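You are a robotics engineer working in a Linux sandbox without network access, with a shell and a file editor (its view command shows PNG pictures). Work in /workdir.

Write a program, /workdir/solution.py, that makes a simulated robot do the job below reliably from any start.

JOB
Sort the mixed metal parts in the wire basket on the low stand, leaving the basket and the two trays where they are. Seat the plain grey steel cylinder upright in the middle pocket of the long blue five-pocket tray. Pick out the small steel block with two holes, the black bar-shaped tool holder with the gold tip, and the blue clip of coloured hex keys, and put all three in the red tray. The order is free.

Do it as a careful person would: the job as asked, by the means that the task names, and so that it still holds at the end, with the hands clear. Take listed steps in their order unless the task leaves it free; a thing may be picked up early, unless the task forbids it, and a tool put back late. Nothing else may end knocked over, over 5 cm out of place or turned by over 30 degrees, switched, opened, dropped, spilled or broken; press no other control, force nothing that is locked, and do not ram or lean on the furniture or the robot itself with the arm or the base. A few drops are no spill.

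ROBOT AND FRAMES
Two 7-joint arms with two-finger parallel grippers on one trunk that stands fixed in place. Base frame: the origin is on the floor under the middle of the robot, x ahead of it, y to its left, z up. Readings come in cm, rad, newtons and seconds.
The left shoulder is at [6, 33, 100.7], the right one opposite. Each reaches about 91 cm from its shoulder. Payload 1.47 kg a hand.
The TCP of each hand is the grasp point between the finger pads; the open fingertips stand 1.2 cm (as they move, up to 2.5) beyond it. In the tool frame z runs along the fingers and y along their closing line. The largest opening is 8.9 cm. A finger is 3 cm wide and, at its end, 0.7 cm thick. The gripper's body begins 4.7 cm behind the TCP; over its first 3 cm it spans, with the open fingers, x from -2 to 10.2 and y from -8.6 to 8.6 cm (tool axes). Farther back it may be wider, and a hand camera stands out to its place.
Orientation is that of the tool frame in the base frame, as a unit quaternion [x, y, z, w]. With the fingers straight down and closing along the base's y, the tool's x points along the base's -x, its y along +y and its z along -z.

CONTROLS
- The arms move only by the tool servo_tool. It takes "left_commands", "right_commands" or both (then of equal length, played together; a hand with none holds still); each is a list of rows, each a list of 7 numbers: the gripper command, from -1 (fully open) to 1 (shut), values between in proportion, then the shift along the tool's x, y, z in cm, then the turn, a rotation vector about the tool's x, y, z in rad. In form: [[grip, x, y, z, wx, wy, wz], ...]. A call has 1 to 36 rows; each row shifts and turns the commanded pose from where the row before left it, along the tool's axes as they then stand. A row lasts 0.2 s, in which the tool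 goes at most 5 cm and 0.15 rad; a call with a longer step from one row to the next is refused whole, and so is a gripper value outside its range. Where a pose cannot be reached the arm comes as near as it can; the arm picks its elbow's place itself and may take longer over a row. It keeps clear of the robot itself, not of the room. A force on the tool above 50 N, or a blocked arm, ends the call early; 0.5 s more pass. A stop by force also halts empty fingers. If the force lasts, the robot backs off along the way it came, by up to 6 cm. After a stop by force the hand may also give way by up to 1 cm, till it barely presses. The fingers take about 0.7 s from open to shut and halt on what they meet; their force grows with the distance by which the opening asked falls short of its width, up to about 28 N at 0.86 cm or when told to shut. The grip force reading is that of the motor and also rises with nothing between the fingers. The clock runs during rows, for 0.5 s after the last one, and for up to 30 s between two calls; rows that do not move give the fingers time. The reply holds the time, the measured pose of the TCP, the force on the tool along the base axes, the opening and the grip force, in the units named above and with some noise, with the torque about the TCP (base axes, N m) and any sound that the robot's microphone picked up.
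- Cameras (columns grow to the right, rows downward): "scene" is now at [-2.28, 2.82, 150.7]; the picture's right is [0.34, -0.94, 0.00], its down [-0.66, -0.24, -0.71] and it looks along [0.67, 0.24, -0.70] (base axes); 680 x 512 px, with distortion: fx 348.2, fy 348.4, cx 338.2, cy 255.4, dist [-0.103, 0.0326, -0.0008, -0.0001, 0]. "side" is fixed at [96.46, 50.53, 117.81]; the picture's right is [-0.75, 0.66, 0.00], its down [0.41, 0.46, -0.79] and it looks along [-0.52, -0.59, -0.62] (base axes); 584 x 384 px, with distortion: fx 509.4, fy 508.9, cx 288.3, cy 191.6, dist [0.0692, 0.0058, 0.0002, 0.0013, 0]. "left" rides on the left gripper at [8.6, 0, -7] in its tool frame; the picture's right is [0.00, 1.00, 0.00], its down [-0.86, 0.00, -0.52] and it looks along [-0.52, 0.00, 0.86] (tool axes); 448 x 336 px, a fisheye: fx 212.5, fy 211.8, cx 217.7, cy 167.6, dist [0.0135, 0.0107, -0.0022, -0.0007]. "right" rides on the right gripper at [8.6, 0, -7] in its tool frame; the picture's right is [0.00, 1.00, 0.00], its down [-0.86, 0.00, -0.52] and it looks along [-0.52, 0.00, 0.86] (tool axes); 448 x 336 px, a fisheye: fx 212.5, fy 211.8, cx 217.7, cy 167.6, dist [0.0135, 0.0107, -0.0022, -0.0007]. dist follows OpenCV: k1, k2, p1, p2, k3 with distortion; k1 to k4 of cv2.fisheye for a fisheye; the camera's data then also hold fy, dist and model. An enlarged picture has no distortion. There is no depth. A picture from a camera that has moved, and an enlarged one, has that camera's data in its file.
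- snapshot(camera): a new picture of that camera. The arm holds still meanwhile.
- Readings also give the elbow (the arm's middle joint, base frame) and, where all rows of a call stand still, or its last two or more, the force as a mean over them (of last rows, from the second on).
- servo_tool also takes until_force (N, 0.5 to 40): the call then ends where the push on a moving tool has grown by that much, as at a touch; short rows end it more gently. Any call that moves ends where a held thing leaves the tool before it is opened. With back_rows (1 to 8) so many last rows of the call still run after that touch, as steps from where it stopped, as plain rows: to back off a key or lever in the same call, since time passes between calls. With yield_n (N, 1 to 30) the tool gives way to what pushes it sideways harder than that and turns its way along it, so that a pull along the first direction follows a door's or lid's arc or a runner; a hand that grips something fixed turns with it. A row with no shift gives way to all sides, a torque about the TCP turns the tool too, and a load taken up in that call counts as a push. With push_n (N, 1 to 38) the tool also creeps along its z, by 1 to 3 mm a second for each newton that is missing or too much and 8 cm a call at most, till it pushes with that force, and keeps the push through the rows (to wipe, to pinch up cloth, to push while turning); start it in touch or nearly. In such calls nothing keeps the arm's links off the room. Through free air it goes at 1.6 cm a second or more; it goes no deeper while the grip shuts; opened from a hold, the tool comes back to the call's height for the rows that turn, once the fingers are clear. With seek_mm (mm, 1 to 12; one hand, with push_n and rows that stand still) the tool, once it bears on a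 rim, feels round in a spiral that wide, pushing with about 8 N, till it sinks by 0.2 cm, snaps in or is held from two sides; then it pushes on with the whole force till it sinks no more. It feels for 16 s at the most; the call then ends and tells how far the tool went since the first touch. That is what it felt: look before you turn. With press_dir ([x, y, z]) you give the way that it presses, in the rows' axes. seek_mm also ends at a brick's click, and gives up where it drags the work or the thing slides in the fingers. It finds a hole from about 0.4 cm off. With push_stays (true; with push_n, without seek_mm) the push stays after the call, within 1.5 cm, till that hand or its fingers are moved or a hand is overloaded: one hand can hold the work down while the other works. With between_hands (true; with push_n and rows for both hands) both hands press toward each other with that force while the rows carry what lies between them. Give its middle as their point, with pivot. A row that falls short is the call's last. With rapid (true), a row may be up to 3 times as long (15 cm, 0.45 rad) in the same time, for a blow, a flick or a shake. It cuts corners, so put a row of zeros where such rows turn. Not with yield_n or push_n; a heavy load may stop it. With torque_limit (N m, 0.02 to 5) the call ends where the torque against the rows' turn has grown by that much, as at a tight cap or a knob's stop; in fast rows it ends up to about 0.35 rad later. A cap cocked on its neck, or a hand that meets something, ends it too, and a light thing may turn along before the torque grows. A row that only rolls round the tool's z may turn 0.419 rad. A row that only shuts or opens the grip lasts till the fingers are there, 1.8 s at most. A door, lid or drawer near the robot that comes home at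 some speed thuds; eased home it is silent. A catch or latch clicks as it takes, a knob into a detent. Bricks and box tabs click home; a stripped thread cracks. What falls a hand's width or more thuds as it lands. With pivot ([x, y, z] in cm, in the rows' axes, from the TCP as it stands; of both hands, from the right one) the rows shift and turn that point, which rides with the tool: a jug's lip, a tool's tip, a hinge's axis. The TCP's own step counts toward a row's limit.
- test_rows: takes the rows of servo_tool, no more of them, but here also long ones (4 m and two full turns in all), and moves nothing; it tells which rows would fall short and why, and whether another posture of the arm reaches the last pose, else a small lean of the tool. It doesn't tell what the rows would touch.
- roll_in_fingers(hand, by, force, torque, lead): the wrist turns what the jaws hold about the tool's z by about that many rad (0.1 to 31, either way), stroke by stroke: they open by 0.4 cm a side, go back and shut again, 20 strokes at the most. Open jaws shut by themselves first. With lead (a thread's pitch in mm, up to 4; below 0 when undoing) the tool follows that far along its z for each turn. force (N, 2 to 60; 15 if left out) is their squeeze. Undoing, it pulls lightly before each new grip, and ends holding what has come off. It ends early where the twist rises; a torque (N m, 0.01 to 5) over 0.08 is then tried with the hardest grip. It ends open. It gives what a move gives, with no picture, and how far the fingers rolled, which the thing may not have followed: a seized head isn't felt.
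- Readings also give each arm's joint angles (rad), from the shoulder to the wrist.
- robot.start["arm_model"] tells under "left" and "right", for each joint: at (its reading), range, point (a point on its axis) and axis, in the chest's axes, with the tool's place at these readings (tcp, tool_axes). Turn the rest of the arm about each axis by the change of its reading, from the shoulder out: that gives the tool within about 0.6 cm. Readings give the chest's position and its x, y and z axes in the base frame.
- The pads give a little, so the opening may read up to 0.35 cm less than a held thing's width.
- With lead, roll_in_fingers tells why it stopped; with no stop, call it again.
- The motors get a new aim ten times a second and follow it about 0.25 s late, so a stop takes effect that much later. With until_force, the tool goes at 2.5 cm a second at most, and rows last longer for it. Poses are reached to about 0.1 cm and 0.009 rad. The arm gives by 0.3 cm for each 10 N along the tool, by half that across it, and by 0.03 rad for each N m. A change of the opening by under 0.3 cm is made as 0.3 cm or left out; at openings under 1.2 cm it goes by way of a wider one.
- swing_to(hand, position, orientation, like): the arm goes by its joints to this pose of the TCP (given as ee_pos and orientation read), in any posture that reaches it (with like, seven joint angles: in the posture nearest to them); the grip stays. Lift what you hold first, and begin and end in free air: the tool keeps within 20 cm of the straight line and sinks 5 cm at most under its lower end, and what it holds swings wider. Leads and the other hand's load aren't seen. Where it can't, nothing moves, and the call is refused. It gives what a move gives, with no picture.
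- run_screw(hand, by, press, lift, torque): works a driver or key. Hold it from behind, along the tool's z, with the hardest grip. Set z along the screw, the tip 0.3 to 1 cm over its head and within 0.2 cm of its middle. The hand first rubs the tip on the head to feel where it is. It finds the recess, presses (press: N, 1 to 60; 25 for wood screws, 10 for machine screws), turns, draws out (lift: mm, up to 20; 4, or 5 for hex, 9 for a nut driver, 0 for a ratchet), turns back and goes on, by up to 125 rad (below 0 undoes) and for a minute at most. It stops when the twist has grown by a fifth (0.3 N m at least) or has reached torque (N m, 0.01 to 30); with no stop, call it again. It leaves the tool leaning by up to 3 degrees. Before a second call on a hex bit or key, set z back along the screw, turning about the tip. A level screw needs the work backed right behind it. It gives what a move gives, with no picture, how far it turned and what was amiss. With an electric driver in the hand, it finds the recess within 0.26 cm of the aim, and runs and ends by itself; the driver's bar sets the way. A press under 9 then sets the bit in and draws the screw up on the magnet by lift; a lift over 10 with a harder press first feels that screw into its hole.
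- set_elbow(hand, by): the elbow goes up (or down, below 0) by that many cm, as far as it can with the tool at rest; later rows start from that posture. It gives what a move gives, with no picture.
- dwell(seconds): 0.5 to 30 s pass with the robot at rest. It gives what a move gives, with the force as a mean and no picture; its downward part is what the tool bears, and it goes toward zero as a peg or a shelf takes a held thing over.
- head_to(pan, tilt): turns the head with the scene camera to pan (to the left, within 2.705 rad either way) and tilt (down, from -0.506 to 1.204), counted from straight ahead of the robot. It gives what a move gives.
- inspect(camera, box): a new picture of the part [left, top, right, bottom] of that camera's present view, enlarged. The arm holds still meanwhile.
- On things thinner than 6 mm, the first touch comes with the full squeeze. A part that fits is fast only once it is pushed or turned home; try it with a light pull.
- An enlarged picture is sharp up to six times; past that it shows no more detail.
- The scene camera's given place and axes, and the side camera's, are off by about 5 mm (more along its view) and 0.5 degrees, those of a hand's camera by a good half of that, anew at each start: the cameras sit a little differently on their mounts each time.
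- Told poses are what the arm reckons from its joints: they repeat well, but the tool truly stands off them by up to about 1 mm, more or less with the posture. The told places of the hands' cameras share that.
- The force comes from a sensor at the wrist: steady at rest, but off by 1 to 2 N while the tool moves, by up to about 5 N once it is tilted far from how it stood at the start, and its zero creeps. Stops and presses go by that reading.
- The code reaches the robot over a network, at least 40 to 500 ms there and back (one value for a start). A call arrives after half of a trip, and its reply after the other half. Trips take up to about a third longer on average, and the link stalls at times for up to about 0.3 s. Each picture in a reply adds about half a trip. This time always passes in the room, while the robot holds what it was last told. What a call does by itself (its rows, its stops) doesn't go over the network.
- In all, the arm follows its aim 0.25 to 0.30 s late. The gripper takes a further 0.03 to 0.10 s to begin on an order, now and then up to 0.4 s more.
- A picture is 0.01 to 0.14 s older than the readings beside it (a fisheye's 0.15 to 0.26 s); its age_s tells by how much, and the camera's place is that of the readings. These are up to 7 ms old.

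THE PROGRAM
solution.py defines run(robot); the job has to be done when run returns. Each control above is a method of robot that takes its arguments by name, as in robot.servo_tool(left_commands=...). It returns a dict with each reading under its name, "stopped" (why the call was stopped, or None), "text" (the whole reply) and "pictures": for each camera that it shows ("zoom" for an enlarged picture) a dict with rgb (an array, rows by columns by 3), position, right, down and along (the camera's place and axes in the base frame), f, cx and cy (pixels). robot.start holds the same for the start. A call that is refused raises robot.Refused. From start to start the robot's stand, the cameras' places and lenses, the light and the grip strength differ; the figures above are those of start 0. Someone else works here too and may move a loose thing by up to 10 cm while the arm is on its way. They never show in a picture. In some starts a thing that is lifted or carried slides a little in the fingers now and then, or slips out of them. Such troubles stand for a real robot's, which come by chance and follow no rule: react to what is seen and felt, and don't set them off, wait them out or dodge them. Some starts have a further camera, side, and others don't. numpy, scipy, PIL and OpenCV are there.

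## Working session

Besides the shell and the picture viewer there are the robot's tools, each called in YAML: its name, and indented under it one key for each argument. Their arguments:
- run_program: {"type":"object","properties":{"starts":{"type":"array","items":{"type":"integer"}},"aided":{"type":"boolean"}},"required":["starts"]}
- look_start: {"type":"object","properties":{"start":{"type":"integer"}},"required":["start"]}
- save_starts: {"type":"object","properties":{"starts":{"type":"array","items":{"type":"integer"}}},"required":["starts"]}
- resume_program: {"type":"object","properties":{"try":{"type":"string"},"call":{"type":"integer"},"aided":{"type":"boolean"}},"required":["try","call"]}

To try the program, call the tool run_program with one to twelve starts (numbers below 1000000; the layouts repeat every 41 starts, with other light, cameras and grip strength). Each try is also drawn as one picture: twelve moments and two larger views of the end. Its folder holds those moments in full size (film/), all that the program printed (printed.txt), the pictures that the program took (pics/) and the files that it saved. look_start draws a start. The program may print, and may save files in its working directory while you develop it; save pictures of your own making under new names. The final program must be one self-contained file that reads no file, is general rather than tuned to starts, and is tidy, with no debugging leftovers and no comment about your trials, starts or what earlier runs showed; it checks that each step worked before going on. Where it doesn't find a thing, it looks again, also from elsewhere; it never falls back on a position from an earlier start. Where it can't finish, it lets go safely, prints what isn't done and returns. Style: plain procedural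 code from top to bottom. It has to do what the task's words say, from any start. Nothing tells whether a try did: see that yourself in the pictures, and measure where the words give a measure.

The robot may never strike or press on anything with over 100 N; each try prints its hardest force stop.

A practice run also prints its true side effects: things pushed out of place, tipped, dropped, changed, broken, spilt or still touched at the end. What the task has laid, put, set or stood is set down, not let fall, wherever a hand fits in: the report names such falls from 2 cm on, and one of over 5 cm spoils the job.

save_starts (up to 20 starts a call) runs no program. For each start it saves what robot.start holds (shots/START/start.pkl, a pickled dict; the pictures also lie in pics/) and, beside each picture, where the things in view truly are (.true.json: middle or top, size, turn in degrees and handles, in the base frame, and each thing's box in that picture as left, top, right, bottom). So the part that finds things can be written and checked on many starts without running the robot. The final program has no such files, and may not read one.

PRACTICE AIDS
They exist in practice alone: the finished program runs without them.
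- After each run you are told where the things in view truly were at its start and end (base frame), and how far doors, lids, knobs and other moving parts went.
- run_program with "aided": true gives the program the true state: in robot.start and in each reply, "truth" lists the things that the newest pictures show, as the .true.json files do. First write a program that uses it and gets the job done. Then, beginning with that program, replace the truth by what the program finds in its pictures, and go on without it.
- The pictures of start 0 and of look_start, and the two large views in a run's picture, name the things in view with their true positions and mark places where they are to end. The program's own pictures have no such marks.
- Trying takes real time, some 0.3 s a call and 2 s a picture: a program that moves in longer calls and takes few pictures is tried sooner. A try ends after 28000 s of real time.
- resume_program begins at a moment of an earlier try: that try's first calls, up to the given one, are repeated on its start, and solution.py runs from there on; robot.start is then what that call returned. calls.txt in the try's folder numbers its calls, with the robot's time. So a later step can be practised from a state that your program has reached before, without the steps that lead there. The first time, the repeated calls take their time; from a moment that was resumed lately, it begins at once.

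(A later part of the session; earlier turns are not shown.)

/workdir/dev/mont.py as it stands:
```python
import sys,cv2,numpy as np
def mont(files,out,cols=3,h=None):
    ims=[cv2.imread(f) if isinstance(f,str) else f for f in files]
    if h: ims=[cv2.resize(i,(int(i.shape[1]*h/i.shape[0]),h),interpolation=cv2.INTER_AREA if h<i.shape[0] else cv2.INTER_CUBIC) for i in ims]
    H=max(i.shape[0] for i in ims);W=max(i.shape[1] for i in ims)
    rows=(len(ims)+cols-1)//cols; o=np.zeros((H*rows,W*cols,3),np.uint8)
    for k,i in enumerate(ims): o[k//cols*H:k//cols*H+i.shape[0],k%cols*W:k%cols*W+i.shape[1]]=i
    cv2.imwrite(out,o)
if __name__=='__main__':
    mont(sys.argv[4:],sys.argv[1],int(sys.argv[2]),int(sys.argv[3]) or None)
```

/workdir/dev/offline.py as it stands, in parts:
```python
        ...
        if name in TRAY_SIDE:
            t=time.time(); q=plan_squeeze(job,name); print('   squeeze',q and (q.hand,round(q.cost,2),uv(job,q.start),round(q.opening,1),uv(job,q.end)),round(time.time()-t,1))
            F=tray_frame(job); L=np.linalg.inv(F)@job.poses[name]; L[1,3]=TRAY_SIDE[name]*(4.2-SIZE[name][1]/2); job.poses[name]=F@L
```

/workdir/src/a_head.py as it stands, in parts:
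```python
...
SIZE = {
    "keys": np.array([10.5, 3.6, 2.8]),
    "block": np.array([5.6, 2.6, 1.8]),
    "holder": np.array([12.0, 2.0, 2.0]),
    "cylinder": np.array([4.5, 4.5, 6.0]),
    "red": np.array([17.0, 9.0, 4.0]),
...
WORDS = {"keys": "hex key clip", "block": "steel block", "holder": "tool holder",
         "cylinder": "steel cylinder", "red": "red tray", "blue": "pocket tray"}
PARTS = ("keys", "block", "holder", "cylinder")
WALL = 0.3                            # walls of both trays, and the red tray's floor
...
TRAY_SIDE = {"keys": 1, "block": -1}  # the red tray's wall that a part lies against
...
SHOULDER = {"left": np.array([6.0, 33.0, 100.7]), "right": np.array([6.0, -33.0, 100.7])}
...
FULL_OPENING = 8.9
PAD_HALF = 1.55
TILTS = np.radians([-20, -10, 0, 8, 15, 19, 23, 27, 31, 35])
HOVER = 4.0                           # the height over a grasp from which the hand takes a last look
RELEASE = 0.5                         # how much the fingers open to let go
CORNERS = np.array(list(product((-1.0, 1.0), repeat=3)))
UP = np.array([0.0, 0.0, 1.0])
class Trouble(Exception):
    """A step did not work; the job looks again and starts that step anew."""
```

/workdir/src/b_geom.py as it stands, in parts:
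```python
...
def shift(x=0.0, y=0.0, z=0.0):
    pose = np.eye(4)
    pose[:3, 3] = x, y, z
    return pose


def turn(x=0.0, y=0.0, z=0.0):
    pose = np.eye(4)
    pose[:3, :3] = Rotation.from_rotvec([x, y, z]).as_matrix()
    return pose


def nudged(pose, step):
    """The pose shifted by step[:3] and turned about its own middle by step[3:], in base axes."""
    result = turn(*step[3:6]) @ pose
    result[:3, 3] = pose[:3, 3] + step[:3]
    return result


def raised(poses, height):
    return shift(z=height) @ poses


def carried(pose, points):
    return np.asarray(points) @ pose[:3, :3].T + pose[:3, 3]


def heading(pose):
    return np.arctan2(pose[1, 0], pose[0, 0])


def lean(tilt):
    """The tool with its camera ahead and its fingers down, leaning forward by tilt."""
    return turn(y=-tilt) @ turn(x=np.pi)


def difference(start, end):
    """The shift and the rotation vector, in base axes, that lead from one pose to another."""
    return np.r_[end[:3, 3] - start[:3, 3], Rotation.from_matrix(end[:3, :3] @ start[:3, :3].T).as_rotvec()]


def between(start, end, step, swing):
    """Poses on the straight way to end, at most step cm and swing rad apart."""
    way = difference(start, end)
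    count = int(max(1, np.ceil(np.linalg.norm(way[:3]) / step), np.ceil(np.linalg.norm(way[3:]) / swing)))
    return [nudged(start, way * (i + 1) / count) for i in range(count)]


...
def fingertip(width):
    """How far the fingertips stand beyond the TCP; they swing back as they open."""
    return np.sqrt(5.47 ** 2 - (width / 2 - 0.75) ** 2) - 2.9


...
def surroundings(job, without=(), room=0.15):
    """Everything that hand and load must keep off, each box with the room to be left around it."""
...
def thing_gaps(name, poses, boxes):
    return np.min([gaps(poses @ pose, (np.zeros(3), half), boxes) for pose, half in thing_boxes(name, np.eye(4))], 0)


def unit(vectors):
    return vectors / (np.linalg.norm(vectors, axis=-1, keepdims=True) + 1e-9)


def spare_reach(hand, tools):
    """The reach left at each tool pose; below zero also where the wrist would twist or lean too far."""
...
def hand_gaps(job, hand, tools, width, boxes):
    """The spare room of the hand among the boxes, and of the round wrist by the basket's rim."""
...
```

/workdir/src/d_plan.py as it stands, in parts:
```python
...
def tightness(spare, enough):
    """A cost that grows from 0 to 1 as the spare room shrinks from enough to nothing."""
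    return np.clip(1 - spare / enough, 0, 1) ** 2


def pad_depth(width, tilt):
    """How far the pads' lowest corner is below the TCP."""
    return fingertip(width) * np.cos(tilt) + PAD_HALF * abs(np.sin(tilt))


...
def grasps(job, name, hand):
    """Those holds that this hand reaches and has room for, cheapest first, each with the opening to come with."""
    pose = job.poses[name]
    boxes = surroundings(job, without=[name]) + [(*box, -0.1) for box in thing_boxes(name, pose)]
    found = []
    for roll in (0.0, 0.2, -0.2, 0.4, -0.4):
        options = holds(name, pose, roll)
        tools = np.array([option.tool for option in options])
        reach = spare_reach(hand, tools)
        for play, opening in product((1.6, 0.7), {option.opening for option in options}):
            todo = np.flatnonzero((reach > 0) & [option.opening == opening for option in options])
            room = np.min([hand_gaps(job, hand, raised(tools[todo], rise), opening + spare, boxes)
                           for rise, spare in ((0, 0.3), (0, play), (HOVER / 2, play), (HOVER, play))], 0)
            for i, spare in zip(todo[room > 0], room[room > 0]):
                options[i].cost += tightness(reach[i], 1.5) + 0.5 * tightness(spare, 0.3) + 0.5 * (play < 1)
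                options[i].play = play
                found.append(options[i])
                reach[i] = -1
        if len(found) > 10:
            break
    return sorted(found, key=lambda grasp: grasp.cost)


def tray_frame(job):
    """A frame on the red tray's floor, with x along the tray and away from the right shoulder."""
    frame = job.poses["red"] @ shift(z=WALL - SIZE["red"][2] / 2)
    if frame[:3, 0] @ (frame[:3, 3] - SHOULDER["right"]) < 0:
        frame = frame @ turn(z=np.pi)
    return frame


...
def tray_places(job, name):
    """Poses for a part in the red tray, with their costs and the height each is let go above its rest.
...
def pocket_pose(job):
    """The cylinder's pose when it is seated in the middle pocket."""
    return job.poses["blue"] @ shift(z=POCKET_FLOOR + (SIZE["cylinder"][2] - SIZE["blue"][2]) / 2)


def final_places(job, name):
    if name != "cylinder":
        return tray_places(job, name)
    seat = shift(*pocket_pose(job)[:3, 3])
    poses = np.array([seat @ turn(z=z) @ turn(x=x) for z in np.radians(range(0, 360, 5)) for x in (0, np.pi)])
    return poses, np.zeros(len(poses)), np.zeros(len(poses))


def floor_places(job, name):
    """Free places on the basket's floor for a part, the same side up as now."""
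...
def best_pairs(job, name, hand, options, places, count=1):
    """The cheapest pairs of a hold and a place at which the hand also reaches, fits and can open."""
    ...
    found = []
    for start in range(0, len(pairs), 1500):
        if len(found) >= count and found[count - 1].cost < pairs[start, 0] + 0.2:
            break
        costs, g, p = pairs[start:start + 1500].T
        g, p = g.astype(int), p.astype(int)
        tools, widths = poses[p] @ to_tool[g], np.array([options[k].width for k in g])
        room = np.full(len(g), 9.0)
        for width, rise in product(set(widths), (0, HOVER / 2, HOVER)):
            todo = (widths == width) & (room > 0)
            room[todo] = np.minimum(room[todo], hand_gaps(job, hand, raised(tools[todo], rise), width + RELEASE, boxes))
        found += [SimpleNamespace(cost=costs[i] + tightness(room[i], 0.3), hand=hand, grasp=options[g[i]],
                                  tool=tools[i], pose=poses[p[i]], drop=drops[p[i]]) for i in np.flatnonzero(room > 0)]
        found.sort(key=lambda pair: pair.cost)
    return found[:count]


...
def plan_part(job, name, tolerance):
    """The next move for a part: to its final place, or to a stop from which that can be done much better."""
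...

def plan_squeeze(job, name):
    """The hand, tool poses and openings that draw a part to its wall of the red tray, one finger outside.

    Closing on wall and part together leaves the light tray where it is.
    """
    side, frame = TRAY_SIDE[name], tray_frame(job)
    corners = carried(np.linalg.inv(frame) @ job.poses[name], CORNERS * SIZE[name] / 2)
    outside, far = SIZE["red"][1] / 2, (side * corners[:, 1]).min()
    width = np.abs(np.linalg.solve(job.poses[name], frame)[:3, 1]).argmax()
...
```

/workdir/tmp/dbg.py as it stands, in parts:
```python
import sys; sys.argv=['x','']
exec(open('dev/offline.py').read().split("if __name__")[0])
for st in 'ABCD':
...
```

```bash
cd /workdir
python3 - <<'E'
s=open('src/d_plan.py').read()
old=s[s.index("def plan_squeeze"):]
new='''def plan_slide(job, name):
    """How to slide a part that lies in the red tray over to its wall, to make room for the next one.

    The hand either closes on wall and part together, one finger outside, or pushes with shut fingers.
    """
    side, frame = TRAY_SIDE[name], tray_frame(job)
    lying = np.linalg.inv(frame) @ job.poses[name]
    corners = carried(lying, CORNERS * SIZE[name] / 2)
    width = SIZE[name][np.abs(lying[1, :3]).argmax()]
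    outside, far = SIZE["red"][1] / 2, (side * corners[:, 1]).min()
    span = outside - far + 0.8
    squeeze = (outside + 0.4 - span / 2, span), (outside - (width + WALL) / 2, width + WALL)
    push = (far - FINGER - 0.4, 0.0), (outside - WALL - width - FINGER + 0.15, 0.0)
    boxes, beside = surroundings(job, room=0.1), surroundings(job, without=["red", name], room=0.1)
    best = None
    for hand, way, tilt, x, lift in product(SHOULDER, (squeeze, push), TILTS, np.arange(-7, 7, 0.3), (0.3, 0.8, 1.3)):
        (first, wide), (last, narrow) = way
        tip = x + fingertip(narrow) * np.sin(tilt) + PAD_HALF * np.cos(tilt) * np.array([-1, 1])
        overlap = min(tip[1], corners[:, 0].max()) - max(tip[0], corners[:, 0].min())
        cost = 0.15 * abs(tip.mean() - lying[0, 3]) + 0.3 * (abs(tilt) + lift) - 0.5 * overlap + (way is push)
        if wide > FULL_OPENING or overlap < 1 or lift + 0.8 + 0.6 * (way is push) > corners[:, 2].max():
            continue
        start, end = (frame @ shift(x, side * y, lift + pad_depth(narrow, tilt)) @ lean(tilt) for y in (first, last))
        reach = spare_reach(hand, [start, end]).min()
        if reach > 0 and (not best or cost < best.cost):
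            room = min(hand_gaps(job, hand, [raised(start, rise) for rise in RISES], wide, boxes).min(),
                       hand_gaps(job, hand, [raised(end, rise) for rise in RISES], min(narrow + 0.8, wide), beside).min())
            cost += tightness(reach, 0.5) + tightness(room, 0.3)
            if room > 0 and (not best or cost < best.cost):
                best = SimpleNamespace(cost=cost, hand=hand, start=start, end=end, wide=wide, narrow=narrow)
    return best
'''
s=s.replace(old,new)
s=s.replace("for width, rise in product(set(widths), (0, HOVER / 2, HOVER)):","for width, rise in product(set(widths), RISES):")
s=s.replace("for rise, spare in ((0, 0.3), (0, play), (HOVER / 2, play), (HOVER, play))], 0)","for rise, spare in [(0, 0.3), *product(RISES, [play])]], 0)")
open('src/d_plan.py','w').write(s)
s=open('src/a_head.py').read()
s=s.replace("RELEASE =","RISES = (0.0, HOVER / 2, HOVER)\nRELEASE =").replace("PAD_HALF = 1.55","PAD_HALF, FINGER = 1.55, 1.4           # half a pad's width, and a finger's thickness")
open('src/a_head.py','w').write(s)
s=open('dev/offline.py').read()
s=s.replace("plan_squeeze","plan_slide").replace("q.opening","q.wide")
open('dev/offline.py','w').write(s)
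E
python3 dev/offline.py CBDA | grep  "squeeze"
```

```text
   squeeze ('right', np.float64(-0.08), '(-9.2,-2.3,4.5) az45 tilt35', np.float64(6.6), '(-8.2,-2.3,4.5) az45 tilt35') 0.3
   squeeze ('right', np.float64(0.21), '(-8.7,-5.3,3.5) az45 tilt27', 0.0, '(-11.1,-5.3,3.5) az45 tilt27') 0.2
   squeeze ('right', np.float64(-0.63), '(-9.3,-0.8,3.5) az45 tilt35', np.float64(6.8), '(-8.3,-0.8,3.5) az45 tilt35') 0.4
   squeeze ('right', np.float64(-0.16), '(-8.7,-5.3,3.5) az45 tilt19', 0.0, '(-11.1,-5.3,3.5) az45 tilt19') 0.3
   squeeze ('right', np.float64(-1.0), '(-9.3,1.3,3.5) az45 tilt31', np.float64(6.8), '(-8.3,1.3,3.5) az45 tilt31') 0.4
   squeeze ('right', np.float64(-0.16), '(-8.7,-5.3,3.5) az45 tilt19', 0.0, '(-11.1,-5.3,3.5) az45 tilt19') 0.6
   squeeze ('right', np.float64(-1.2), '(-9.3,2.2,3.4) az45 tilt23', np.float64(6.8), '(-8.2,2.2,3.4) az45 tilt23') 0.4
   squeeze ('right', np.float64(-0.19), '(-8.7,-4.4,3.3) az45 tilt8', 0.0, '(-11.1,-4.4,3.3) az45 tilt8') 0.6
```

```bash
cd /workdir; cat > src/e_move.py <<'E'

# ---------------------------------------------------------------- moving


def tool_pose(reading, hand):
    pose = shift(*reading[hand + "_ee_pos"])
    pose[:3, :3] = Rotation.from_quat(reading[hand + "_orientation"]).as_matrix()
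    return pose


def grip_command(opening):
    return float(np.clip(1 - 2 * opening / FULL_OPENING, -1, 1))


def set_opening(job, hand, opening):
    """Open or close the fingers, and tell how far apart they are then."""
    job.opening[hand] = opening
    job.now = job.robot.servo_tool(**{hand + "_commands": [[grip_command(opening)] + [0.0] * 6] * 3})
    return job.now[hand + "_width"]


def move(job, hand, way, guard=None, step=3.0, opening=None):
    """Go straight through the poses of the way, and tell whether the last one was reached.

    With a guard, the hand stops where it meets that force. With an opening, the fingers go there meanwhile.
    """
    poses = [job.aim[hand]]
    for goal in way:
        poses += between(poses[-1], goal, step, 0.12)
    openings = np.linspace(job.opening[hand], job.opening[hand] if opening is None else opening, len(poses))
    job.opening[hand] = openings[-1]
    rows = []
    for before, after, width in zip(poses, poses[1:] + poses[-1:], [*openings[1:], openings[-1]]):
        rows.append([grip_command(width), *map(float, difference(np.eye(4), np.linalg.inv(before) @ after))])
    for first in range(0, len(rows), 36):
        job.now = job.robot.servo_tool(**{hand + "_commands": rows[first:first + 36]},
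                                       **({"until_force": guard} if guard else {}))
        if job.now["stopped"]:
            break
    error = difference(tool_pose(job.now, hand), way[-1])
    arrived = not job.now["stopped"] and np.linalg.norm(error[:3]) < 0.5 and np.linalg.norm(error[3:]) < 0.03
    job.aim[hand] = way[-1] if arrived else tool_pose(job.now, hand)
    if job.load and job.load.hand == hand:
        job.poses[job.load.name] = job.aim[hand] @ job.load.held
        if abs(job.now[hand + "_width"] - job.load.width) > 0.5:
            raise Trouble(f"the {WORDS[job.load.name]} has slipped from the fingers")
    return arrived


def route(job, hand, goal):
    """The lowest way up, across and down that the arm reaches and that keeps hand and load clear."""
    start, load = job.aim[hand], job.load if job.load and job.load.hand == hand else None
    width = load.width if load else job.opening[hand]

    def clear(poses, room):
        boxes = surroundings(job, without=[load.name] if load else [], room=room)
        spare = min(spare_reach(hand, poses).min() + 0.2, hand_gaps(job, hand, poses, width, boxes).min() + 0.1)
        return spare > 0 and (not load or thing_gaps(load.name, poses @ load.held, boxes).min() > 0)

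    for lift, inward, about in product(np.arange(0, 20), (0, 4, 8), (0, np.pi)):
        level = max(start[2, 3], goal[2, 3]) + lift
        first, last = raised(start, level - start[2, 3]), raised(goal, level - goal[2, 3])
        middle = nudged(first, difference(first, last) / 2)
        middle = nudged(middle, np.r_[inward * unit(SHOULDER[hand] - middle[:3, 3]) * [1, 1, 0], 0, 0, about])
        across = [first] + between(first, middle, 1.5, 0.1) + between(middle, last, 1.5, 0.1)
        upright = [raised(end, rise) for end in (start, goal) for rise in np.arange(HOVER, level - end[2, 3], 1.5)]
        if clear(np.array(across), 0.9) and clear(np.array(upright + [first]), 0.0):
            return [first, middle, last, goal]
    raise Trouble(f"the {hand} hand finds no free way")


def travel(job, hand, goal):
    """Go to a pose by a free route, feeling the way wherever the hand is down among the things."""
    way = route(job, hand, goal)
    low = job.basket[2, 3] + 12
    if way[0][2, 3] < low:
        legs = [(way, BUMP)]
    elif goal[2, 3] < low:
        legs = [(way[:3] + [raised(goal, low - goal[2, 3])], None), ([goal], BUMP)]
    else:
        legs = [(way, None)]
    for leg, guard in legs:
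        if not move(job, hand, leg, guard):
            raise Trouble(f"the {hand} hand was stopped on its way")


def rise(job, hand, height=HOVER):
    if not move(job, hand, [raised(job.aim[hand], height)], step=1.0):
        raise Trouble(f"the {hand} hand was stopped on its way up")


def lower(job, hand, tool, beyond):
    """Go down to a pose, and up to so far beyond, until something is felt; tell how high above it that is."""
    if move(job, hand, [raised(tool, 0.6)], TOUCH, step=0.4):
        move(job, hand, [raised(tool, -beyond)], TOUCH, step=0.12)
    return job.aim[hand][2, 3] - tool[2, 3]


def parked(hand):
    return shift(42, SHOULDER[hand][1], PARK_HEIGHT) @ lean(0)


def ready_arms(job):
    """Lift both hands, draw them back out of the head's view, and turn their cameras ahead."""
    for hand in SHOULDER:
        rise(job, hand, max(PARK_HEIGHT - job.aim[hand][2, 3], 0))
    for hand in SHOULDER:
        move(job, hand, [shift(*(parked(hand) - job.aim[hand])[:3, 3]) @ job.aim[hand]])
        job.now = job.robot.swing_to(hand=hand, position=parked(hand)[:3, 3].tolist(), like=ELBOW_UP,
                                     orientation=Rotation.from_matrix(parked(hand)[:3, :3]).as_quat().tolist())
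        job.aim[hand] = tool_pose(job.now, hand)


def use_hand(job, hand):
    """Only one hand is over the basket at a time."""
    if job.hand != hand:
        travel(job, job.hand, parked(job.hand))
        job.hand = hand
    if hand not in job.calibrated:
        calibrate(job, hand)
E
cat > src/g_task.py <<'E'

# ---------------------------------------------------------------- the steps of the job


def take(job, name, hand, grasp):
    """Look once more from above the part, go down, shut the fingers on it and lift it a little."""
    use_hand(job, hand)
    opening = grasp.opening + grasp.play
    set_opening(job, hand, opening)
    on_part = np.linalg.inv(job.poses[name]) @ grasp.tool
    travel(job, hand, raised(grasp.tool, HOVER))
    confirm(job, hand, name)
    tool = job.poses[name] @ on_part
    if not move(job, hand, [raised(tool, HOVER), tool], TOUCH, step=0.5):
        raise Trouble(f"the hand met something on its way down to the {WORDS[name]}")
    width = set_opening(job, hand, 0.0)
    if abs(width - grasp.width) > 0.35:
        set_opening(job, hand, opening)
        raise Trouble(f"the fingers did not close on the {WORDS[name]} as they should")
    job.load = SimpleNamespace(name=name, hand=hand, held=grasp.held, width=grasp.width, tool=tool, cost=0.0)
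    rise(job, hand, 1.0)


def release(job, play):
    hand, width = job.load.hand, job.load.width
    job.load = None
    set_opening(job, hand, width + play)
    rise(job, hand)


def aim_at(job, places, limit):
    """The best of the places for the load as it now sits in the fingers."""
    load = job.load
    load.tool = job.aim[load.hand]
    pairs = best_pairs(job, load.name, load.hand, [load], places)
    if not pairs or pairs[0].cost > limit:
        raise Trouble(f"the {WORDS[load.name]} has shifted too far in the fingers")
    return pairs[0]


def put_in_tray(job, plan):
    name, hand = job.load.name, job.load.hand
    travel(job, hand, raised(plan.tool, HOVER + 0.4))
    look_at_load(job, "red")
    plan = aim_at(job, tray_places(job, name), plan.cost - plan.grasp.cost + 2.5)
    tool, way = plan.tool, [raised(plan.tool, HOVER + 0.4)]
    if name == "holder":
        # The gap is narrow: come down clear of the clip, then lean on the clip's side to miss the block.
        aside = tray_frame(job)[:3, 1] * TRAY_SIDE["keys"]
        wide, tool = shift(*(-0.35 * aside)) @ tool, shift(*(0.1 * aside)) @ tool
        way = [raised(wide, HOVER + 0.4), raised(wide, 1.15), raised(tool, 1.05)]
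    if not move(job, hand, way, TOUCH, step=0.5) or lower(job, hand, tool, 0.0 if plan.drop else 0.5) > 0.6:
        raise Trouble(f"the {WORDS[name]} met something on its way into the tray")
    release(job, RELEASE)


def put_in_pocket(job, plan):
    """Line the cylinder up with the pocket in one picture and lower it; if it lands on a wall, try again."""
    hand = job.load.hand
    travel(job, hand, raised(plan.tool, 2.4))
    for aside in [(0, 0), (0, 0), (0.18, 0), (-0.18, 0), (0, 0.18), (0, -0.18)]:
        look_at_load(job, "blue")
        tool = shift(*(job.poses["blue"][:3, :2] @ aside)) @ aim_at(job, final_places(job, "cylinder"), 3.0).tool
        if move(job, hand, [raised(tool, 1.8)], TOUCH, step=0.3) and lower(job, hand, tool, 0.5) < 0.5:
            release(job, 1.6)
            return
        rise(job, hand, 0.8)
    raise Trouble("the cylinder does not go into the pocket")


def put_on_floor(job, plan, places):
    hand = job.load.hand
    travel(job, hand, raised(plan.tool, 2.4))
    look_at_load(job)
    tool = aim_at(job, places, np.inf).tool
    travel(job, hand, raised(tool, 2.0))
    lower(job, hand, tool, 1.0)
    release(job, RELEASE)


def move_part(job, name):
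    """Take a part one move nearer to where it belongs."""
    job.tries[name] += 1
    plan, stops = plan_part(job, name, 0.7 * job.tries[name] ** 2)
    note(job, name, plan, stops)
    take(job, name, plan.hand, plan.grasp)
    if stops is not None:
        put_on_floor(job, plan, stops)
    elif name == "cylinder":
        put_in_pocket(job, plan)
    else:
        put_in_tray(job, plan)


def slide_part(job, name):
    job.slides[name] += 1
    plan = plan_slide(job, name)
    if not plan:
        return
    hand = plan.hand
    use_hand(job, hand)
    set_opening(job, hand, plan.wide)
    on_tray = np.linalg.inv(job.poses["red"]) @ [plan.start, plan.end]
    travel(job, hand, raised(plan.start, HOVER + 0.4))
    confirm(job, hand, "red")
    start, end = job.poses["red"] @ on_tray
    if not move(job, hand, [raised(start, HOVER + 0.4), start], TOUCH, step=0.4):
        raise Trouble(f"the hand met something beside the {WORDS[name]}")
    move(job, hand, [end], BUMP, step=0.2, opening=max(plan.narrow - 0.3, 0))
    if plan.narrow:
        set_opening(job, hand, plan.narrow + 0.8)
    else:
        move(job, hand, [nudged(end, 0.2 * difference(end, start))])
    rise(job, hand)


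def recover(job):
    """After a trouble: set down whatever is still held, and lift the hand clear."""
    hand, load = job.hand, job.load
    if load and abs(job.now[hand + "_width"] - load.width) > 0.5:
        job.load = None
    try:
        if job.load:
            places = floor_places(job, load.name)
            put_on_floor(job, aim_at(job, places, np.inf), places)
        else:
            rise(job, hand)
    except Trouble as trouble:
        print("Trouble:", trouble)
        load, job.load = job.load, None
        if load and job.now[hand + "_width"] > 1:
            move(job, hand, [raised(job.aim[hand], job.basket[2, 3] + 2.5 - job.aim[hand][2, 3])], TOUCH, step=0.3)
            set_opening(job, hand, job.now[hand + "_width"] + RELEASE)
        move(job, hand, [raised(job.aim[hand], HOVER)], step=1.0)


def tray_corners(job, name):
    return carried(np.linalg.inv(tray_frame(job)) @ job.poses[name], CORNERS * SIZE[name] / 2)


def is_placed(job, name):
    if name == "cylinder":
        off = job.poses[name][:3, 3] - pocket_pose(job)[:3, 3]
        return np.hypot(off[0], off[1]) < 0.5 and abs(off[2]) < 0.6 and abs(job.poses[name][2, 2]) > 0.99
    corners = tray_corners(job, name)
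    return np.all(np.abs(corners[:, :2]) < SIZE["red"][:2] / 2 + 0.1) and corners[:, 2].mean() < SIZE["red"][2]


def next_step(job):
    """The step to do next and the part that it is for, or None when nothing more can be done."""
    waiting = [name for name in PARTS if not is_placed(job, name)]
    for name, side in TRAY_SIDE.items():
        gap = SIZE["red"][1] / 2 - WALL - np.sort(side * tray_corners(job, name)[:, 1])[4]
        if name not in waiting and "holder" in waiting and gap > 0.3 and job.slides[name] < 2:
            return slide_part, name
    waiting = [name for name in waiting if job.tries[name] < 8]
    return (move_part, min(waiting, key=lambda name: job.tries[name] // 4)) if waiting else None


def run(robot):
    job = SimpleNamespace(robot=robot, now=robot.start, hand="right", load=None, basket=None, poses={},
                          aim={hand: tool_pose(robot.start, hand) for hand in SHOULDER},
                          opening=dict.fromkeys(SHOULDER, FULL_OPENING), calibrated=set(),
                          tries=dict.fromkeys(PARTS, 0), slides=dict.fromkeys(PARTS, 0))
    try:
        ready_arms(job)
        find_basket(job)
        for _ in range(40):
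            survey(job)
            step = next_step(job)
            if not step:
                break
            try:
                step[0](job, step[1])
            except Trouble as trouble:
                print("Trouble:", trouble, job.now["stopped"], job.now["time"])
                recover(job)
        travel(job, job.hand, parked(job.hand))
        print("Not done:", [name for name in PARTS if not is_placed(job, name)])
    finally:
        finish(job)
E
cat > dev/stub.py <<'E'

# ---------------------------------------------------------------- DEV: truth instead of vision
import pickle, io
LOG=[]
TRUE={"hex key set":("keys",0),"spare chuck jaw":("block",-90),"turning tool holder":("holder",-90),"steel blank":("cylinder",0),"reject tray":("red",0),"pocket tray":("blue",0)}
def things(r):
    T=r['truth']; return T['things'] if isinstance(T,dict) else T
def true_poses(r):
    out={}
    for t in things(r):
        if t['name'] in TRUE:
            n,a=TRUE[t['name']]; P=shift(*t['centre'])@turn(z=np.radians(t['yaw']+a))
            if n=='holder': P=P@shift(-.1,0,-.15)
            out[n]=(P,t)
    return out
def camera_pose(picture):
    pose = shift(*picture["position"])
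    pose[:3, :3] = np.column_stack([picture["right"], picture["down"], picture["along"]])
    return pose
def keep(job,tag,hand,r,key='zoom'):
    p=dict(r['pictures'][key]); p['rgb']=cv2.imencode('.png',p['rgb'])[1]
    LOG.append(dict(tag=tag,hand=hand,pic=p,truth=r.get('truth'),now={k:v for k,v in job.now.items() if k not in('pictures','truth','arm_model')},load=job.load and dict(vars(job.load)),poses=dict(job.poses)))
    return r
def zoom(job, hand, points, tag):
    lens = job.robot.start["pictures"][hand]
    mount=np.linalg.inv(tool_pose(job.robot.start,hand))@camera_pose(lens)
    local = carried(np.linalg.inv(job.aim[hand] @ mount), points)
    angle = np.arctan2(np.linalg.norm(local[:, :2], axis=1), local[:, 2])
    pixels = [lens["cx"], lens["cy"]] + lens["f"] * angle[:, None] * unit(local[:, :2])
    frame = np.array(lens["rgb"].shape[1::-1])
    low, high = np.maximum(pixels.min(0), 0), np.minimum(pixels.max(0), frame)
    side = int(np.clip((high - low).max(), 100, 300))
    corner = np.clip((low + high - side) / 2, 0, frame - side).astype(int)
    return keep(job,tag,hand,job.robot.inspect(camera=hand, box=[*corner.tolist(), *(corner + side).tolist()]))
def uvz(job,P):
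    L=np.linalg.inv(job.basket)@P; return f'(u{-L[0,3]:.1f} v{L[1,3]:.1f} z{L[2,3]:.1f} az{np.degrees(heading(P)):.0f} t{np.degrees(np.arcsin(P[2,0])):.0f})'
def note(job,name,plan,stops):
    print(f"t={job.now['time']} {name} {plan.hand} {'final' if stops is None else 'relay'} cost {plan.cost:.2f} pick",uvz(job,plan.grasp.tool),'place',uvz(job,plan.tool),'drop',plan.drop)
def update(job,r,skip=None):
    moved=[]
    for n,(P,t) in true_poses(r).items():
        if n==skip: continue
        if n in job.poses and np.linalg.norm(job.poses[n][:3,3]-P[:3,3])>0.7: moved.append(n); print('   moved',n,uvz(job,job.poses[n]),'->',uvz(job,P),'tilt',t['tilt'])
        elif t['tilt']>3: print('   tilted',n,uvz(job,P),t['tilt'])
        if n=='cylinder' and n in job.poses: P[:3,:3]=job.poses[n][:3,:3]
        if n in job.poses and P[:3,0]@job.poses[n][:3,0]<0 and n!='holder': P=P@turn(z=np.pi)
        job.poses[n]=P
    return moved
def find_basket(job):
    job.now=job.robot.head_to(pan=0.0,tilt=0.9)
    r=keep(job,'head','scene',job.robot.snapshot(camera='scene'),'scene')
    keep(job,'headzoom','scene',job.robot.inspect(camera='scene',box=[190,130,470,340]))
    b=[t for t in things(r) if t['name']=='bright parts basket'][0]
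    job.basket=shift(b['centre'][0],b['centre'][1],53.8)@turn(z=np.radians(b['yaw']-180)); update(job,r)
def viewpoint(job,x): return job.basket@shift(x,-12,26)@turn(z=np.pi/2)@lean(np.radians(25))
def calibrate(job,hand):
    set_opening(job,hand,FULL_OPENING); travel(job,hand,viewpoint(job,-5))
    zoom(job,hand,carried(job.aim[hand],CORNERS*[2,5.6,2]),'fingers'); job.calibrated.add(hand)
def survey(job):
    hand=job.hand; use_hand(job,hand)
    for x in (5,-9):
        travel(job,hand,viewpoint(job,x))
        if x==5: set_opening(job,hand,FULL_OPENING)
        if len(LOG)<8: keep(job,'wide',hand,job.robot.snapshot(camera=hand),hand)
        for s in (1,-1):
            update(job,zoom(job,hand,carried(job.basket,CORNERS*[14.5,16,2]+[s*11.5,0,2]),'survey'))
    F=np.linalg.inv(tray_frame(job))
    print(f"t={job.now['time']} survey red",uvz(job,job.poses['red']),'blue',uvz(job,job.poses['blue']),'in tray',{n:(F@job.poses[n])[:3,3].round(1).tolist() for n in PARTS[:3] if is_placed(job,n)})
def around(job,name,margin): return carried(job.poses[name],CORNERS*(SIZE[name]/2+[margin,margin,0]))
def confirm(job,hand,name):
    if name in update(job,zoom(job,hand,around(job,name,2.5),'confirm '+name)): raise Trouble(name+' has been moved')
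    print('    J',job.now[hand+'_joint angles'])
def look_at_load(job,beside=None):
    load=job.load; pts=around(job,load.name,1.5)
    if beside=='red': pts=np.r_[pts,around(job,'red',1)]
    if beside=='blue': pts=np.r_[pts,carried(job.poses['blue'],CORNERS*[9,3.5,1])]
    r=zoom(job,load.hand,pts,'load '+load.name); update(job,r,load.name)
    T=true_poses(r)
    if load.name in T:
        P,t=T[load.name]; tool=tool_pose(job.now,load.hand)
        print('    in hand',load.name,(np.linalg.inv(tool)@P)[:3,3].round(2),'planned',load.held[:3,3].round(2),'tilt',t['tilt'],'F',job.now[load.hand+'_force'],'J',job.now[load.hand+'_joint angles'])
        load.held=load.held.copy(); load.held[:3,3]=(np.linalg.inv(tool)@P)[:3,3]
def finish(job):
    pickle.dump(dict(log=LOG,start={k:v for k,v in job.robot.start.items() if k!='pictures'},lens={k:{a:b for a,b in v.items() if a!='rgb'} for k,v in job.robot.start['pictures'].items()}),open('log.pkl','wb'))
E
python3 - <<'E'
s=open('src/a_head.py').read()
s=s.replace("CORNERS =","""TOUCH, BUMP = 2.0, 4.0                # the forces (N) that end a careful move and a low travel
PARK_HEIGHT = 92.0
ELBOW_UP = [0.0, -0.3, 0.0, 2.4, 0.0, 0.8, 0.0]
CORNERS =""").replace("HOVER = 4.0 ","HOVER = 4.4 ")
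open('src/a_head.py','w').write(s)
E
cat > dev/build_aided.sh <<'E'
cd /workdir; cat src/a_head.py src/b_geom.py src/d_plan.py src/e_move.py dev/stub.py src/g_task.py > solution.py
E
sh dev/build_aided.sh; python3 -c "import solution"; grep -n "joint" runs/008_start0/printed.txt | head -4
```

```text
16:left_joint angles: [0.522, -0.464, -0.63, 2.543, -0.318, 1.005, -3.023]
25:right_joint angles: [0.586, 1.21, -0.349, 1.175, 0.709, 0.634, -0.834]
27:right joints allow a turn about the tool's z of: [4.014, -2.967]
```

run_program:
  starts: [2]
  aided: true

```text
start 2: the program crashed; ended at 22 s after 9 calls; force stops 0; side effects: none; picture: runs/010_start2/film.png
truly, at the start (base frame, cm): steel blank middle [67.7, 20.7, 56.8], turned 135.0 degrees; blue tray third pocket top [75.0, 2.7, 54.2], turned -135.0 degrees; spare chuck jaw middle [63.4, 2.3, 54.7], turned 135.0 degrees; reject tray middle [82.0, -4.2, 55.8], turned -135.0 degrees; turning tool holder middle [62.1, 13.7, 55.0], turned 135.0 degrees; hex key set middle [73.3, 12.3, 55.2], turned 135.0 degrees; bright parts basket middle [74.0, 3.1, 64.1], turned 135.0 degrees; pocket tray middle [75.0, 2.7, 54.6], turned -135.0 degrees; stand mat middle [71.8, 9.9, 52.7], its own corners [[109.8, 5.3, 53.1], [69.7, 44.7, 48.4], [36.8, 11.5, 47.6], [76.1, -27.8, 53.1]], 96% lying open
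truly, at the end (base frame, cm): steel blank middle [67.7, 20.7, 56.8], turned 135.0 degrees; blue tray third pocket top [75.0, 2.7, 54.2], turned -135.0 degrees; spare chuck jaw middle [63.4, 2.3, 54.7], turned 135.0 degrees; reject tray middle [82.0, -4.2, 55.8], turned -135.0 degrees; turning tool holder middle [62.1, 13.7, 55.0], turned 135.0 degrees; hex key set middle [73.3, 12.3, 55.2], turned 135.0 degrees
Traceback (most recent call last):
  File "solution.py", line 892, in run
    find_basket(job)
    ~~~~~~~~~~~^^^^^
  File "solution.py", line 694, in find_basket
    b=[t for t in things(r) if t['name']=='bright parts basket'][0]
      ~~~~~~~~~~~~~~~~~~~~~~~~~~~~~~~~~~~~~~~~~~~~~~~~~~~~~~~~~~^^^
IndexError: list index out of range
```

```bash
cd /workdir; cat runs/010_start2/calls.txt | cut -c1-200; ls runs/010_start2/pics; python3 - <<'E'
import pickle
L=pickle.load(open('runs/010_start2/log.pkl','rb'))
for e in L['log']: print(e['tag'],[t['name'] for t in (e['truth']['things'] if isinstance(e['truth'],dict) else e['truth'])], e['now'])
E
python3 dev/mont.py tmp/m.png 2 512 runs/010_start2/pics/00[89]*.png
```

```text
1 3.5 s servo_tool
2 6.5 s servo_tool
3 8.7 s servo_tool
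4 12.8 s swing_to
5 15.7 s servo_tool
6 20.0 s swing_to
7 21.2 s head_to
8 21.4 s snapshot
9 21.7 s inspect
000_left.json
000_left.png
000_right.json
000_right.png
000_scene.json
000_scene.png
000_side.json
000_side.png
011_scene.json
011_scene.png
012_zoom.json
012_zoom.png
head ['steel blank', 'blue tray third pocket', 'spare chuck jaw', 'reject tray', 'turning tool holder', 'hex key set'] {'stopped': None, 'text': 'time: 21.2\nleft_ee_pos: [41.99, 32.99, 91.96]\nleft_orientation: [1.0, -0.001, 0.001, -0.002]\nleft_force: [-0.2, 0.1, 0.1]\nleft_ft_torque: [0.0, -0.02, 0.01]\nleft_width: 8.87\nleft_gripper_force: 0.1\nleft_joint angles: [0.023, -0.314, -0.019, 2.503, -0.012, 0.949, 0.009]\nleft_elbow: [2.0, 33.2, 130.2]\nright_ee_pos: [41.97, -32.95, 92.04]\nright_orientation: [1.0, 0.0, -0.001, -0.001]\nright_force: [0.0, 0.0, 0.2]\nright_ft_torque: [-0.01, 0.0, 0.0]\nright_width: 8.87\nright_gripper_force: 0.1\nright_joint angles: [-0.009, -0.312, 0.007, 2.499, 0.005, 0.955, -0.003]\nright_elbow: [2.0, -32.9, 130.21]\nchest position: [0.0, -0.0, 100.7]\nchest axes: [[1.0, 0.0, 0.0], [0.0, 1.0, 0.0], [0.0, 0.0, 1.0]]\nhead pan, tilt: [-0.002, 0.899]', 'time': 21.2, 'left_ee_pos': [41.99, 32.99, 91.96], 'left_orientation': [1.0, -0.001, 0.001, -0.002], 'left_force': [-0.2, 0.1, 0.1], 'left_ft_torque': [0.0, -0.02, 0.01], 'left_width': 8.87, 'left_gripper_force': 0.1, 'left_joint angles': [0.023, -0.314, -0.019, 2.503, -0.012, 0.949, 0.009], 'left_elbow': [2.0, 33.2, 130.2], 'right_ee_pos': [41.97, -32.95, 92.04], 'right_orientation': [1.0, 0.0, -0.001, -0.001], 'right_force': [0.0, 0.0, 0.2], 'right_ft_torque': [-0.01, 0.0, 0.0], 'right_width': 8.87, 'right_gripper_force': 0.1, 'right_joint angles': [-0.009, -0.312, 0.007, 2.499, 0.005, 0.955, -0.003], 'right_elbow': [2.0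, -32.9, 130.21], 'chest position': [0.0, -0.0, 100.7], 'chest axes': [[1.0, 0.0, 0.0], [0.0, 1.0, 0.0], [0.0, 0.0, 1.0]], 'head pan, tilt': [-0.002, 0.899]}
headzoom ['steel blank', 'blue tray third pocket', 'spare chuck jaw', 'reject tray', 'turning tool holder', 'hex key set'] {'stopped': None, 'text': 'time: 21.2\nleft_ee_pos: [41.99, 32.99, 91.96]\nleft_orientation: [1.0, -0.001, 0.001, -0.002]\nleft_force: [-0.2, 0.1, 0.1]\nleft_ft_torque: [0.0, -0.02, 0.01]\nleft_width: 8.87\nleft_gripper_force: 0.1\nleft_joint angles: [0.023, -0.314, -0.019, 2.503, -0.012, 0.949, 0.009]\nleft_elbow: [2.0, 33.2, 130.2]\nright_ee_pos: [41.97, -32.95, 92.04]\nright_orientation: [1.0, 0.0, -0.001, -0.001]\nright_force: [0.0, 0.0, 0.2]\nright_ft_torque: [-0.01, 0.0, 0.0]\nright_width: 8.87\nright_gripper_force: 0.1\nright_joint angles: [-0.009, -0.312, 0.007, 2.499, 0.005, 0.955, -0.003]\nright_elbow: [2.0, -32.9, 130.21]\nchest position: [0.0, -0.0, 100.7]\nchest axes: [[1.0, 0.0, 0.0], [0.0, 1.0, 0.0], [0.0, 0.0, 1.0]]\nhead pan, tilt: [-0.002, 0.899]', 'time': 21.2, 'left_ee_pos': [41.99, 32.99, 91.96], 'left_orientation': [1.0, -0.001, 0.001, -0.002], 'left_force': [-0.2, 0.1, 0.1], 'left_ft_torque': [0.0, -0.02, 0.01], 'left_width': 8.87, 'left_gripper_force': 0.1, 'left_joint angles': [0.023, -0.314, -0.019, 2.503, -0.012, 0.949, 0.009], 'left_elbow': [2.0, 33.2, 130.2], 'right_ee_pos': [41.97, -32.95, 92.04], 'right_orientation': [1.0, 0.0, -0.001, -0.001], 'right_force': [0.0, 0.0, 0.2], 'right_ft_torque': [-0.01, 0.0, 0.0], 'right_width': 8.87, 'right_gripper_force': 0.1, 'right_joint angles': [-0.009, -0.312, 0.007, 2.499, 0.005, 0.955, -0.003], 'right_elbow': [2.0, -32.9, 130.21], 'chest position': [0.0, -0.0, 100.7], 'chest axes': [[1.0, 0.0, 0.0], [0.0, 1.0, 0.0], [0.0, 0.0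, 1.0]], 'head pan, tilt': [-0.002, 0.899]}[ WARN:0@0.007] global loadsave.cpp:275 findDecoder imread_('runs/010_start2/pics/00[89]*.png'): can't open/read file: check file path/integrity
Traceback (most recent call last):
  File "/workdir/dev/mont.py", line 10, in <module>
    mont(sys.argv[4:],sys.argv[1],int(sys.argv[2]),int(sys.argv[3]) or None)
    ~~~~^^^^^^^^^^^^^^^^^^^^^^^^^^^^^^^^^^^^^^^^^^^^^^^^^^^^^^^^^^^^^^^^^^^^
  File "/workdir/dev/mont.py", line 4, in mont
    if h: ims=[cv2.resize(i,(int(i.shape[1]*h/i.shape[0]),h),interpolation=cv2.INTER_AREA if h<i.shape[0] else cv2.INTER_CUBIC) for i in ims]
                                 ^^^^^^^
AttributeError: 'NoneType' object has no attribute 'shape'
```

View /workdir/tmp/m.png

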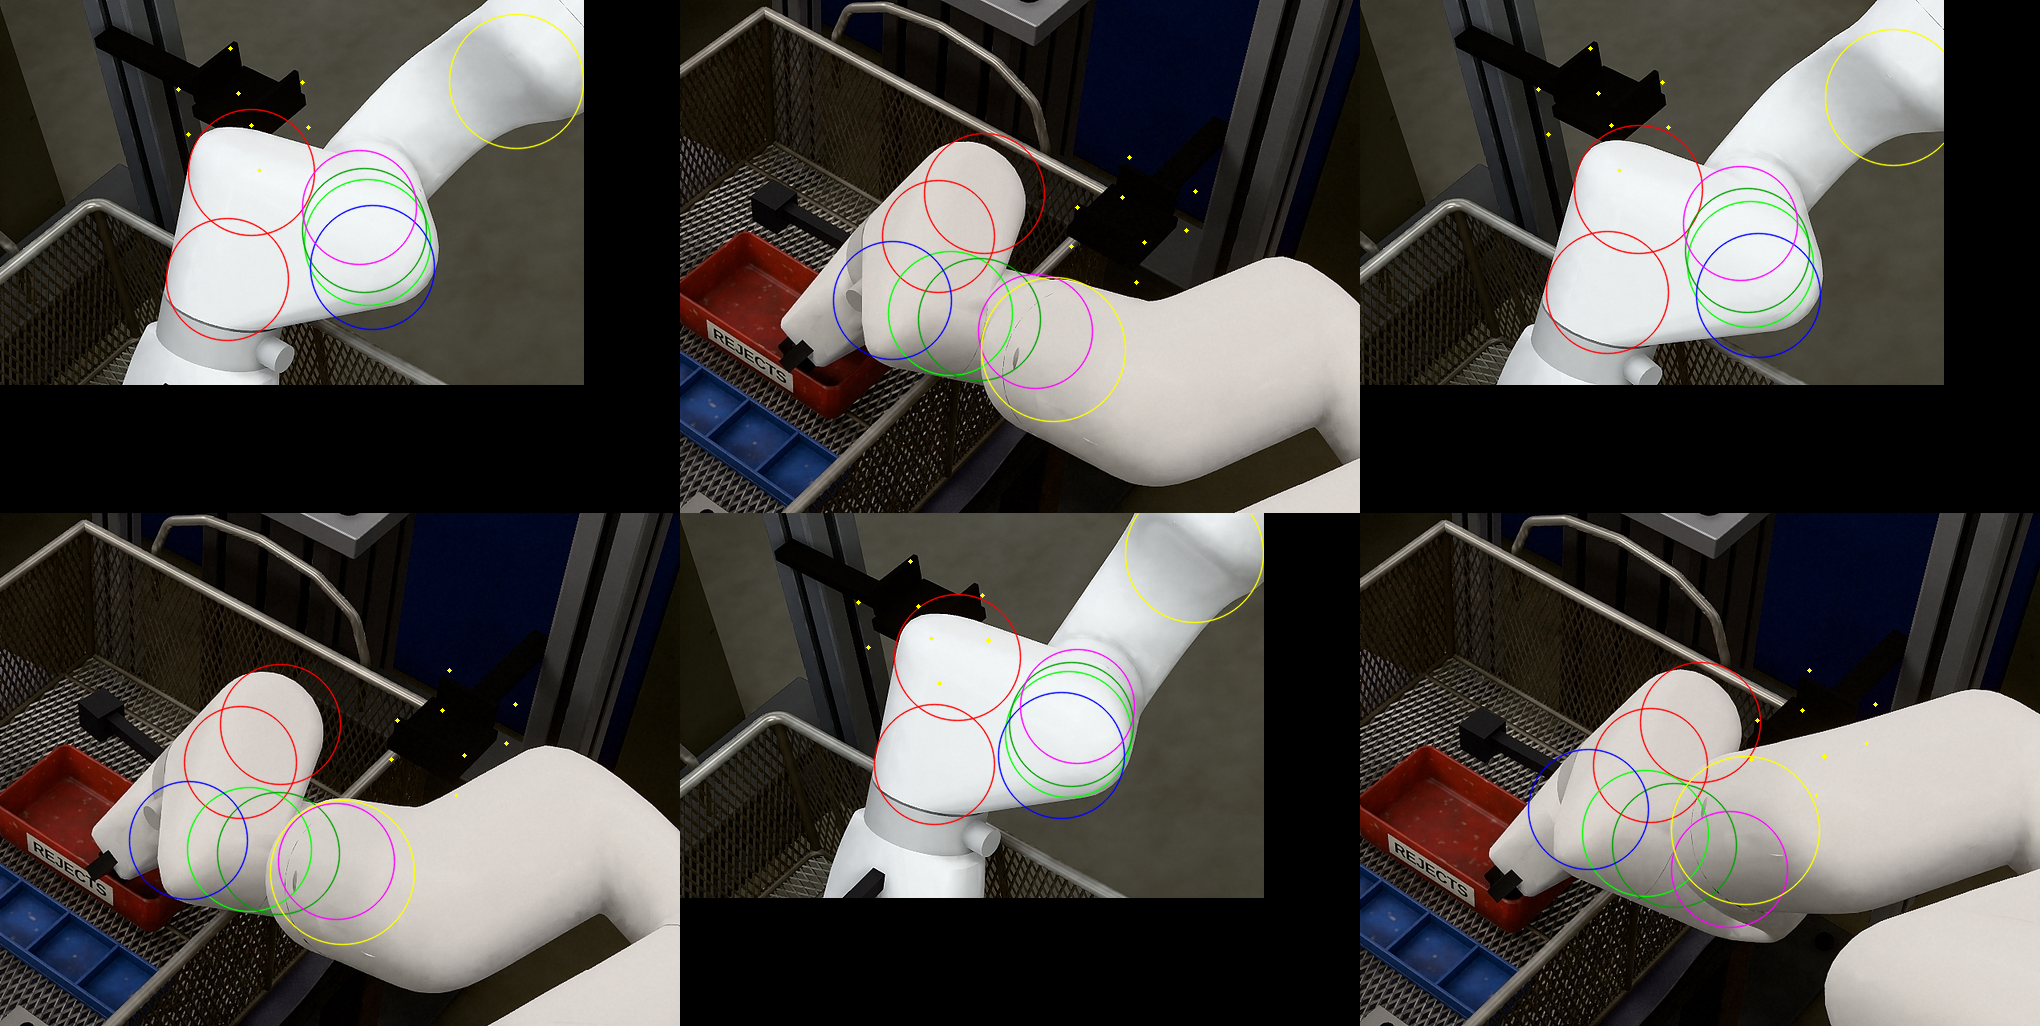

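```bash
cd /workdir; python3 - <<'E'
s=open('dev/stub.py').read()
s=s.replace("b=[t for t in things(r) if t['name']=='bright parts basket'][0]","""T={t['name']:t for t in things(job.robot.start)}; k=T['blue tray third pocket']['top']
    b=dict(centre=min(((66.96,3.07),(74.03,-4.0),(74.03,3.07),(70.495,-0.465)),key=lambda c:np.hypot(c[0]-k[0],c[1]-k[1])),yaw=135)""")
s=s.replace("""            out[n]=(P,t)
""","""            out[n]=(P,t)
        if t['name']=='blue tray third pocket' and 'blue' not in out: out['blue']=(shift(*t['top'])@turn(z=np.radians(t['yaw']))@shift(z=.4),dict(t,tilt=0))
""")
s=s.replace("if k not in('pictures','truth','arm_model')","if k not in('pictures','truth','arm_model','text')")
open('dev/stub.py','w').write(s)
E
sh dev/build_aided.sh
```

```text
(no output)
```

run_program:
  starts: [2]
  aided: true

```text
start 2: the program crashed; ended at 79 s after 39 calls; force stops 0; side effects: none; picture: runs/011_start2/film.png
truly, at the start (base frame, cm): steel blank middle [67.7, 20.7, 56.8], turned 135.0 degrees; blue tray third pocket top [75.0, 2.7, 54.2], turned -135.0 degrees; spare chuck jaw middle [63.4, 2.3, 54.7], turned 135.0 degrees; reject tray middle [82.0, -4.2, 55.8], turned -135.0 degrees; turning tool holder middle [62.1, 13.7, 55.0], turned 135.0 degrees; hex key set middle [73.3, 12.3, 55.2], turned 135.0 degrees; bright parts basket middle [74.0, 3.1, 64.1], turned 135.0 degrees; pocket tray middle [75.0, 2.7, 54.6], turned -135.0 degrees; stand mat middle [71.8, 9.9, 52.7], its own corners [[109.8, 5.3, 53.1], [69.7, 44.7, 48.4], [36.8, 11.5, 47.6], [76.1, -27.8, 53.1]], 96% lying open
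truly, at the end (base frame, cm): steel blank middle [67.7, 20.7, 56.8], turned 135.0 degrees; blue tray third pocket top [75.0, 2.7, 54.2], turned -135.0 degrees; spare chuck jaw middle [63.4, 2.3, 54.7], turned 135.0 degrees; reject tray middle [82.0, -4.3, 55.8], turned -135.0 degrees; turning tool holder middle [62.1, 13.7, 55.0], turned 135.0 degrees; hex key set middle [72.3, 13.2, 55.2], turned -135.0 degrees; stand mat middle [71.8, 9.9, 52.7], its own corners [[109.8, 5.3, 53.1], [69.7, 44.7, 48.4], [36.8, 11.5, 47.6], [76.1, -27.8, 53.1]], 96% lying open; bright parts basket middle [74.0, 3.1, 64.1], turned 135.0 degrees; pocket tray middle [75.0, 2.7, 54.6], turned -135.0 degrees
t=34.8 survey red (u-10.8 v0.5 z2.0 az-135 t0) blue (u-0.9 v0.4 z0.8 az-135 t0) in tray {}
t=34.8 keys left relay cost 0.39 pick (u7.3 v6.0 z3.5 az-45 t8) place (u8.5 v5.8 z3.5 az45 t8) drop 0.0
    J [-0.021, 1.391, 0.546, 1.004, -0.654, 0.777, -0.251]
    in hand keys [-0.13 -0.06  2.22] planned [-0.04 -0.    2.07] tilt 0 F [0.1, -0.2, -1.6] J [0.206, 1.367, 0.213, 0.969, -0.463, 0.791, 1.347]
Traceback (most recent call last):
  File "solution.py", line 896, in run
    survey(job)
    ~~~~~~^^^^^
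  File "solution.py", line 705, in survey
    travel(job,hand,viewpoint(job,x))
    ~~~~~~^^^^^^^^^^^^^^^^^^^^^^^^^^^
  File "solution.py", line 595, in travel
    way = route(job, hand, goal)
  File "solution.py", line 590, in route
    raise Trouble(f"the {hand} hand finds no free way")
<run_path>.Trouble: the left hand finds no free way
```

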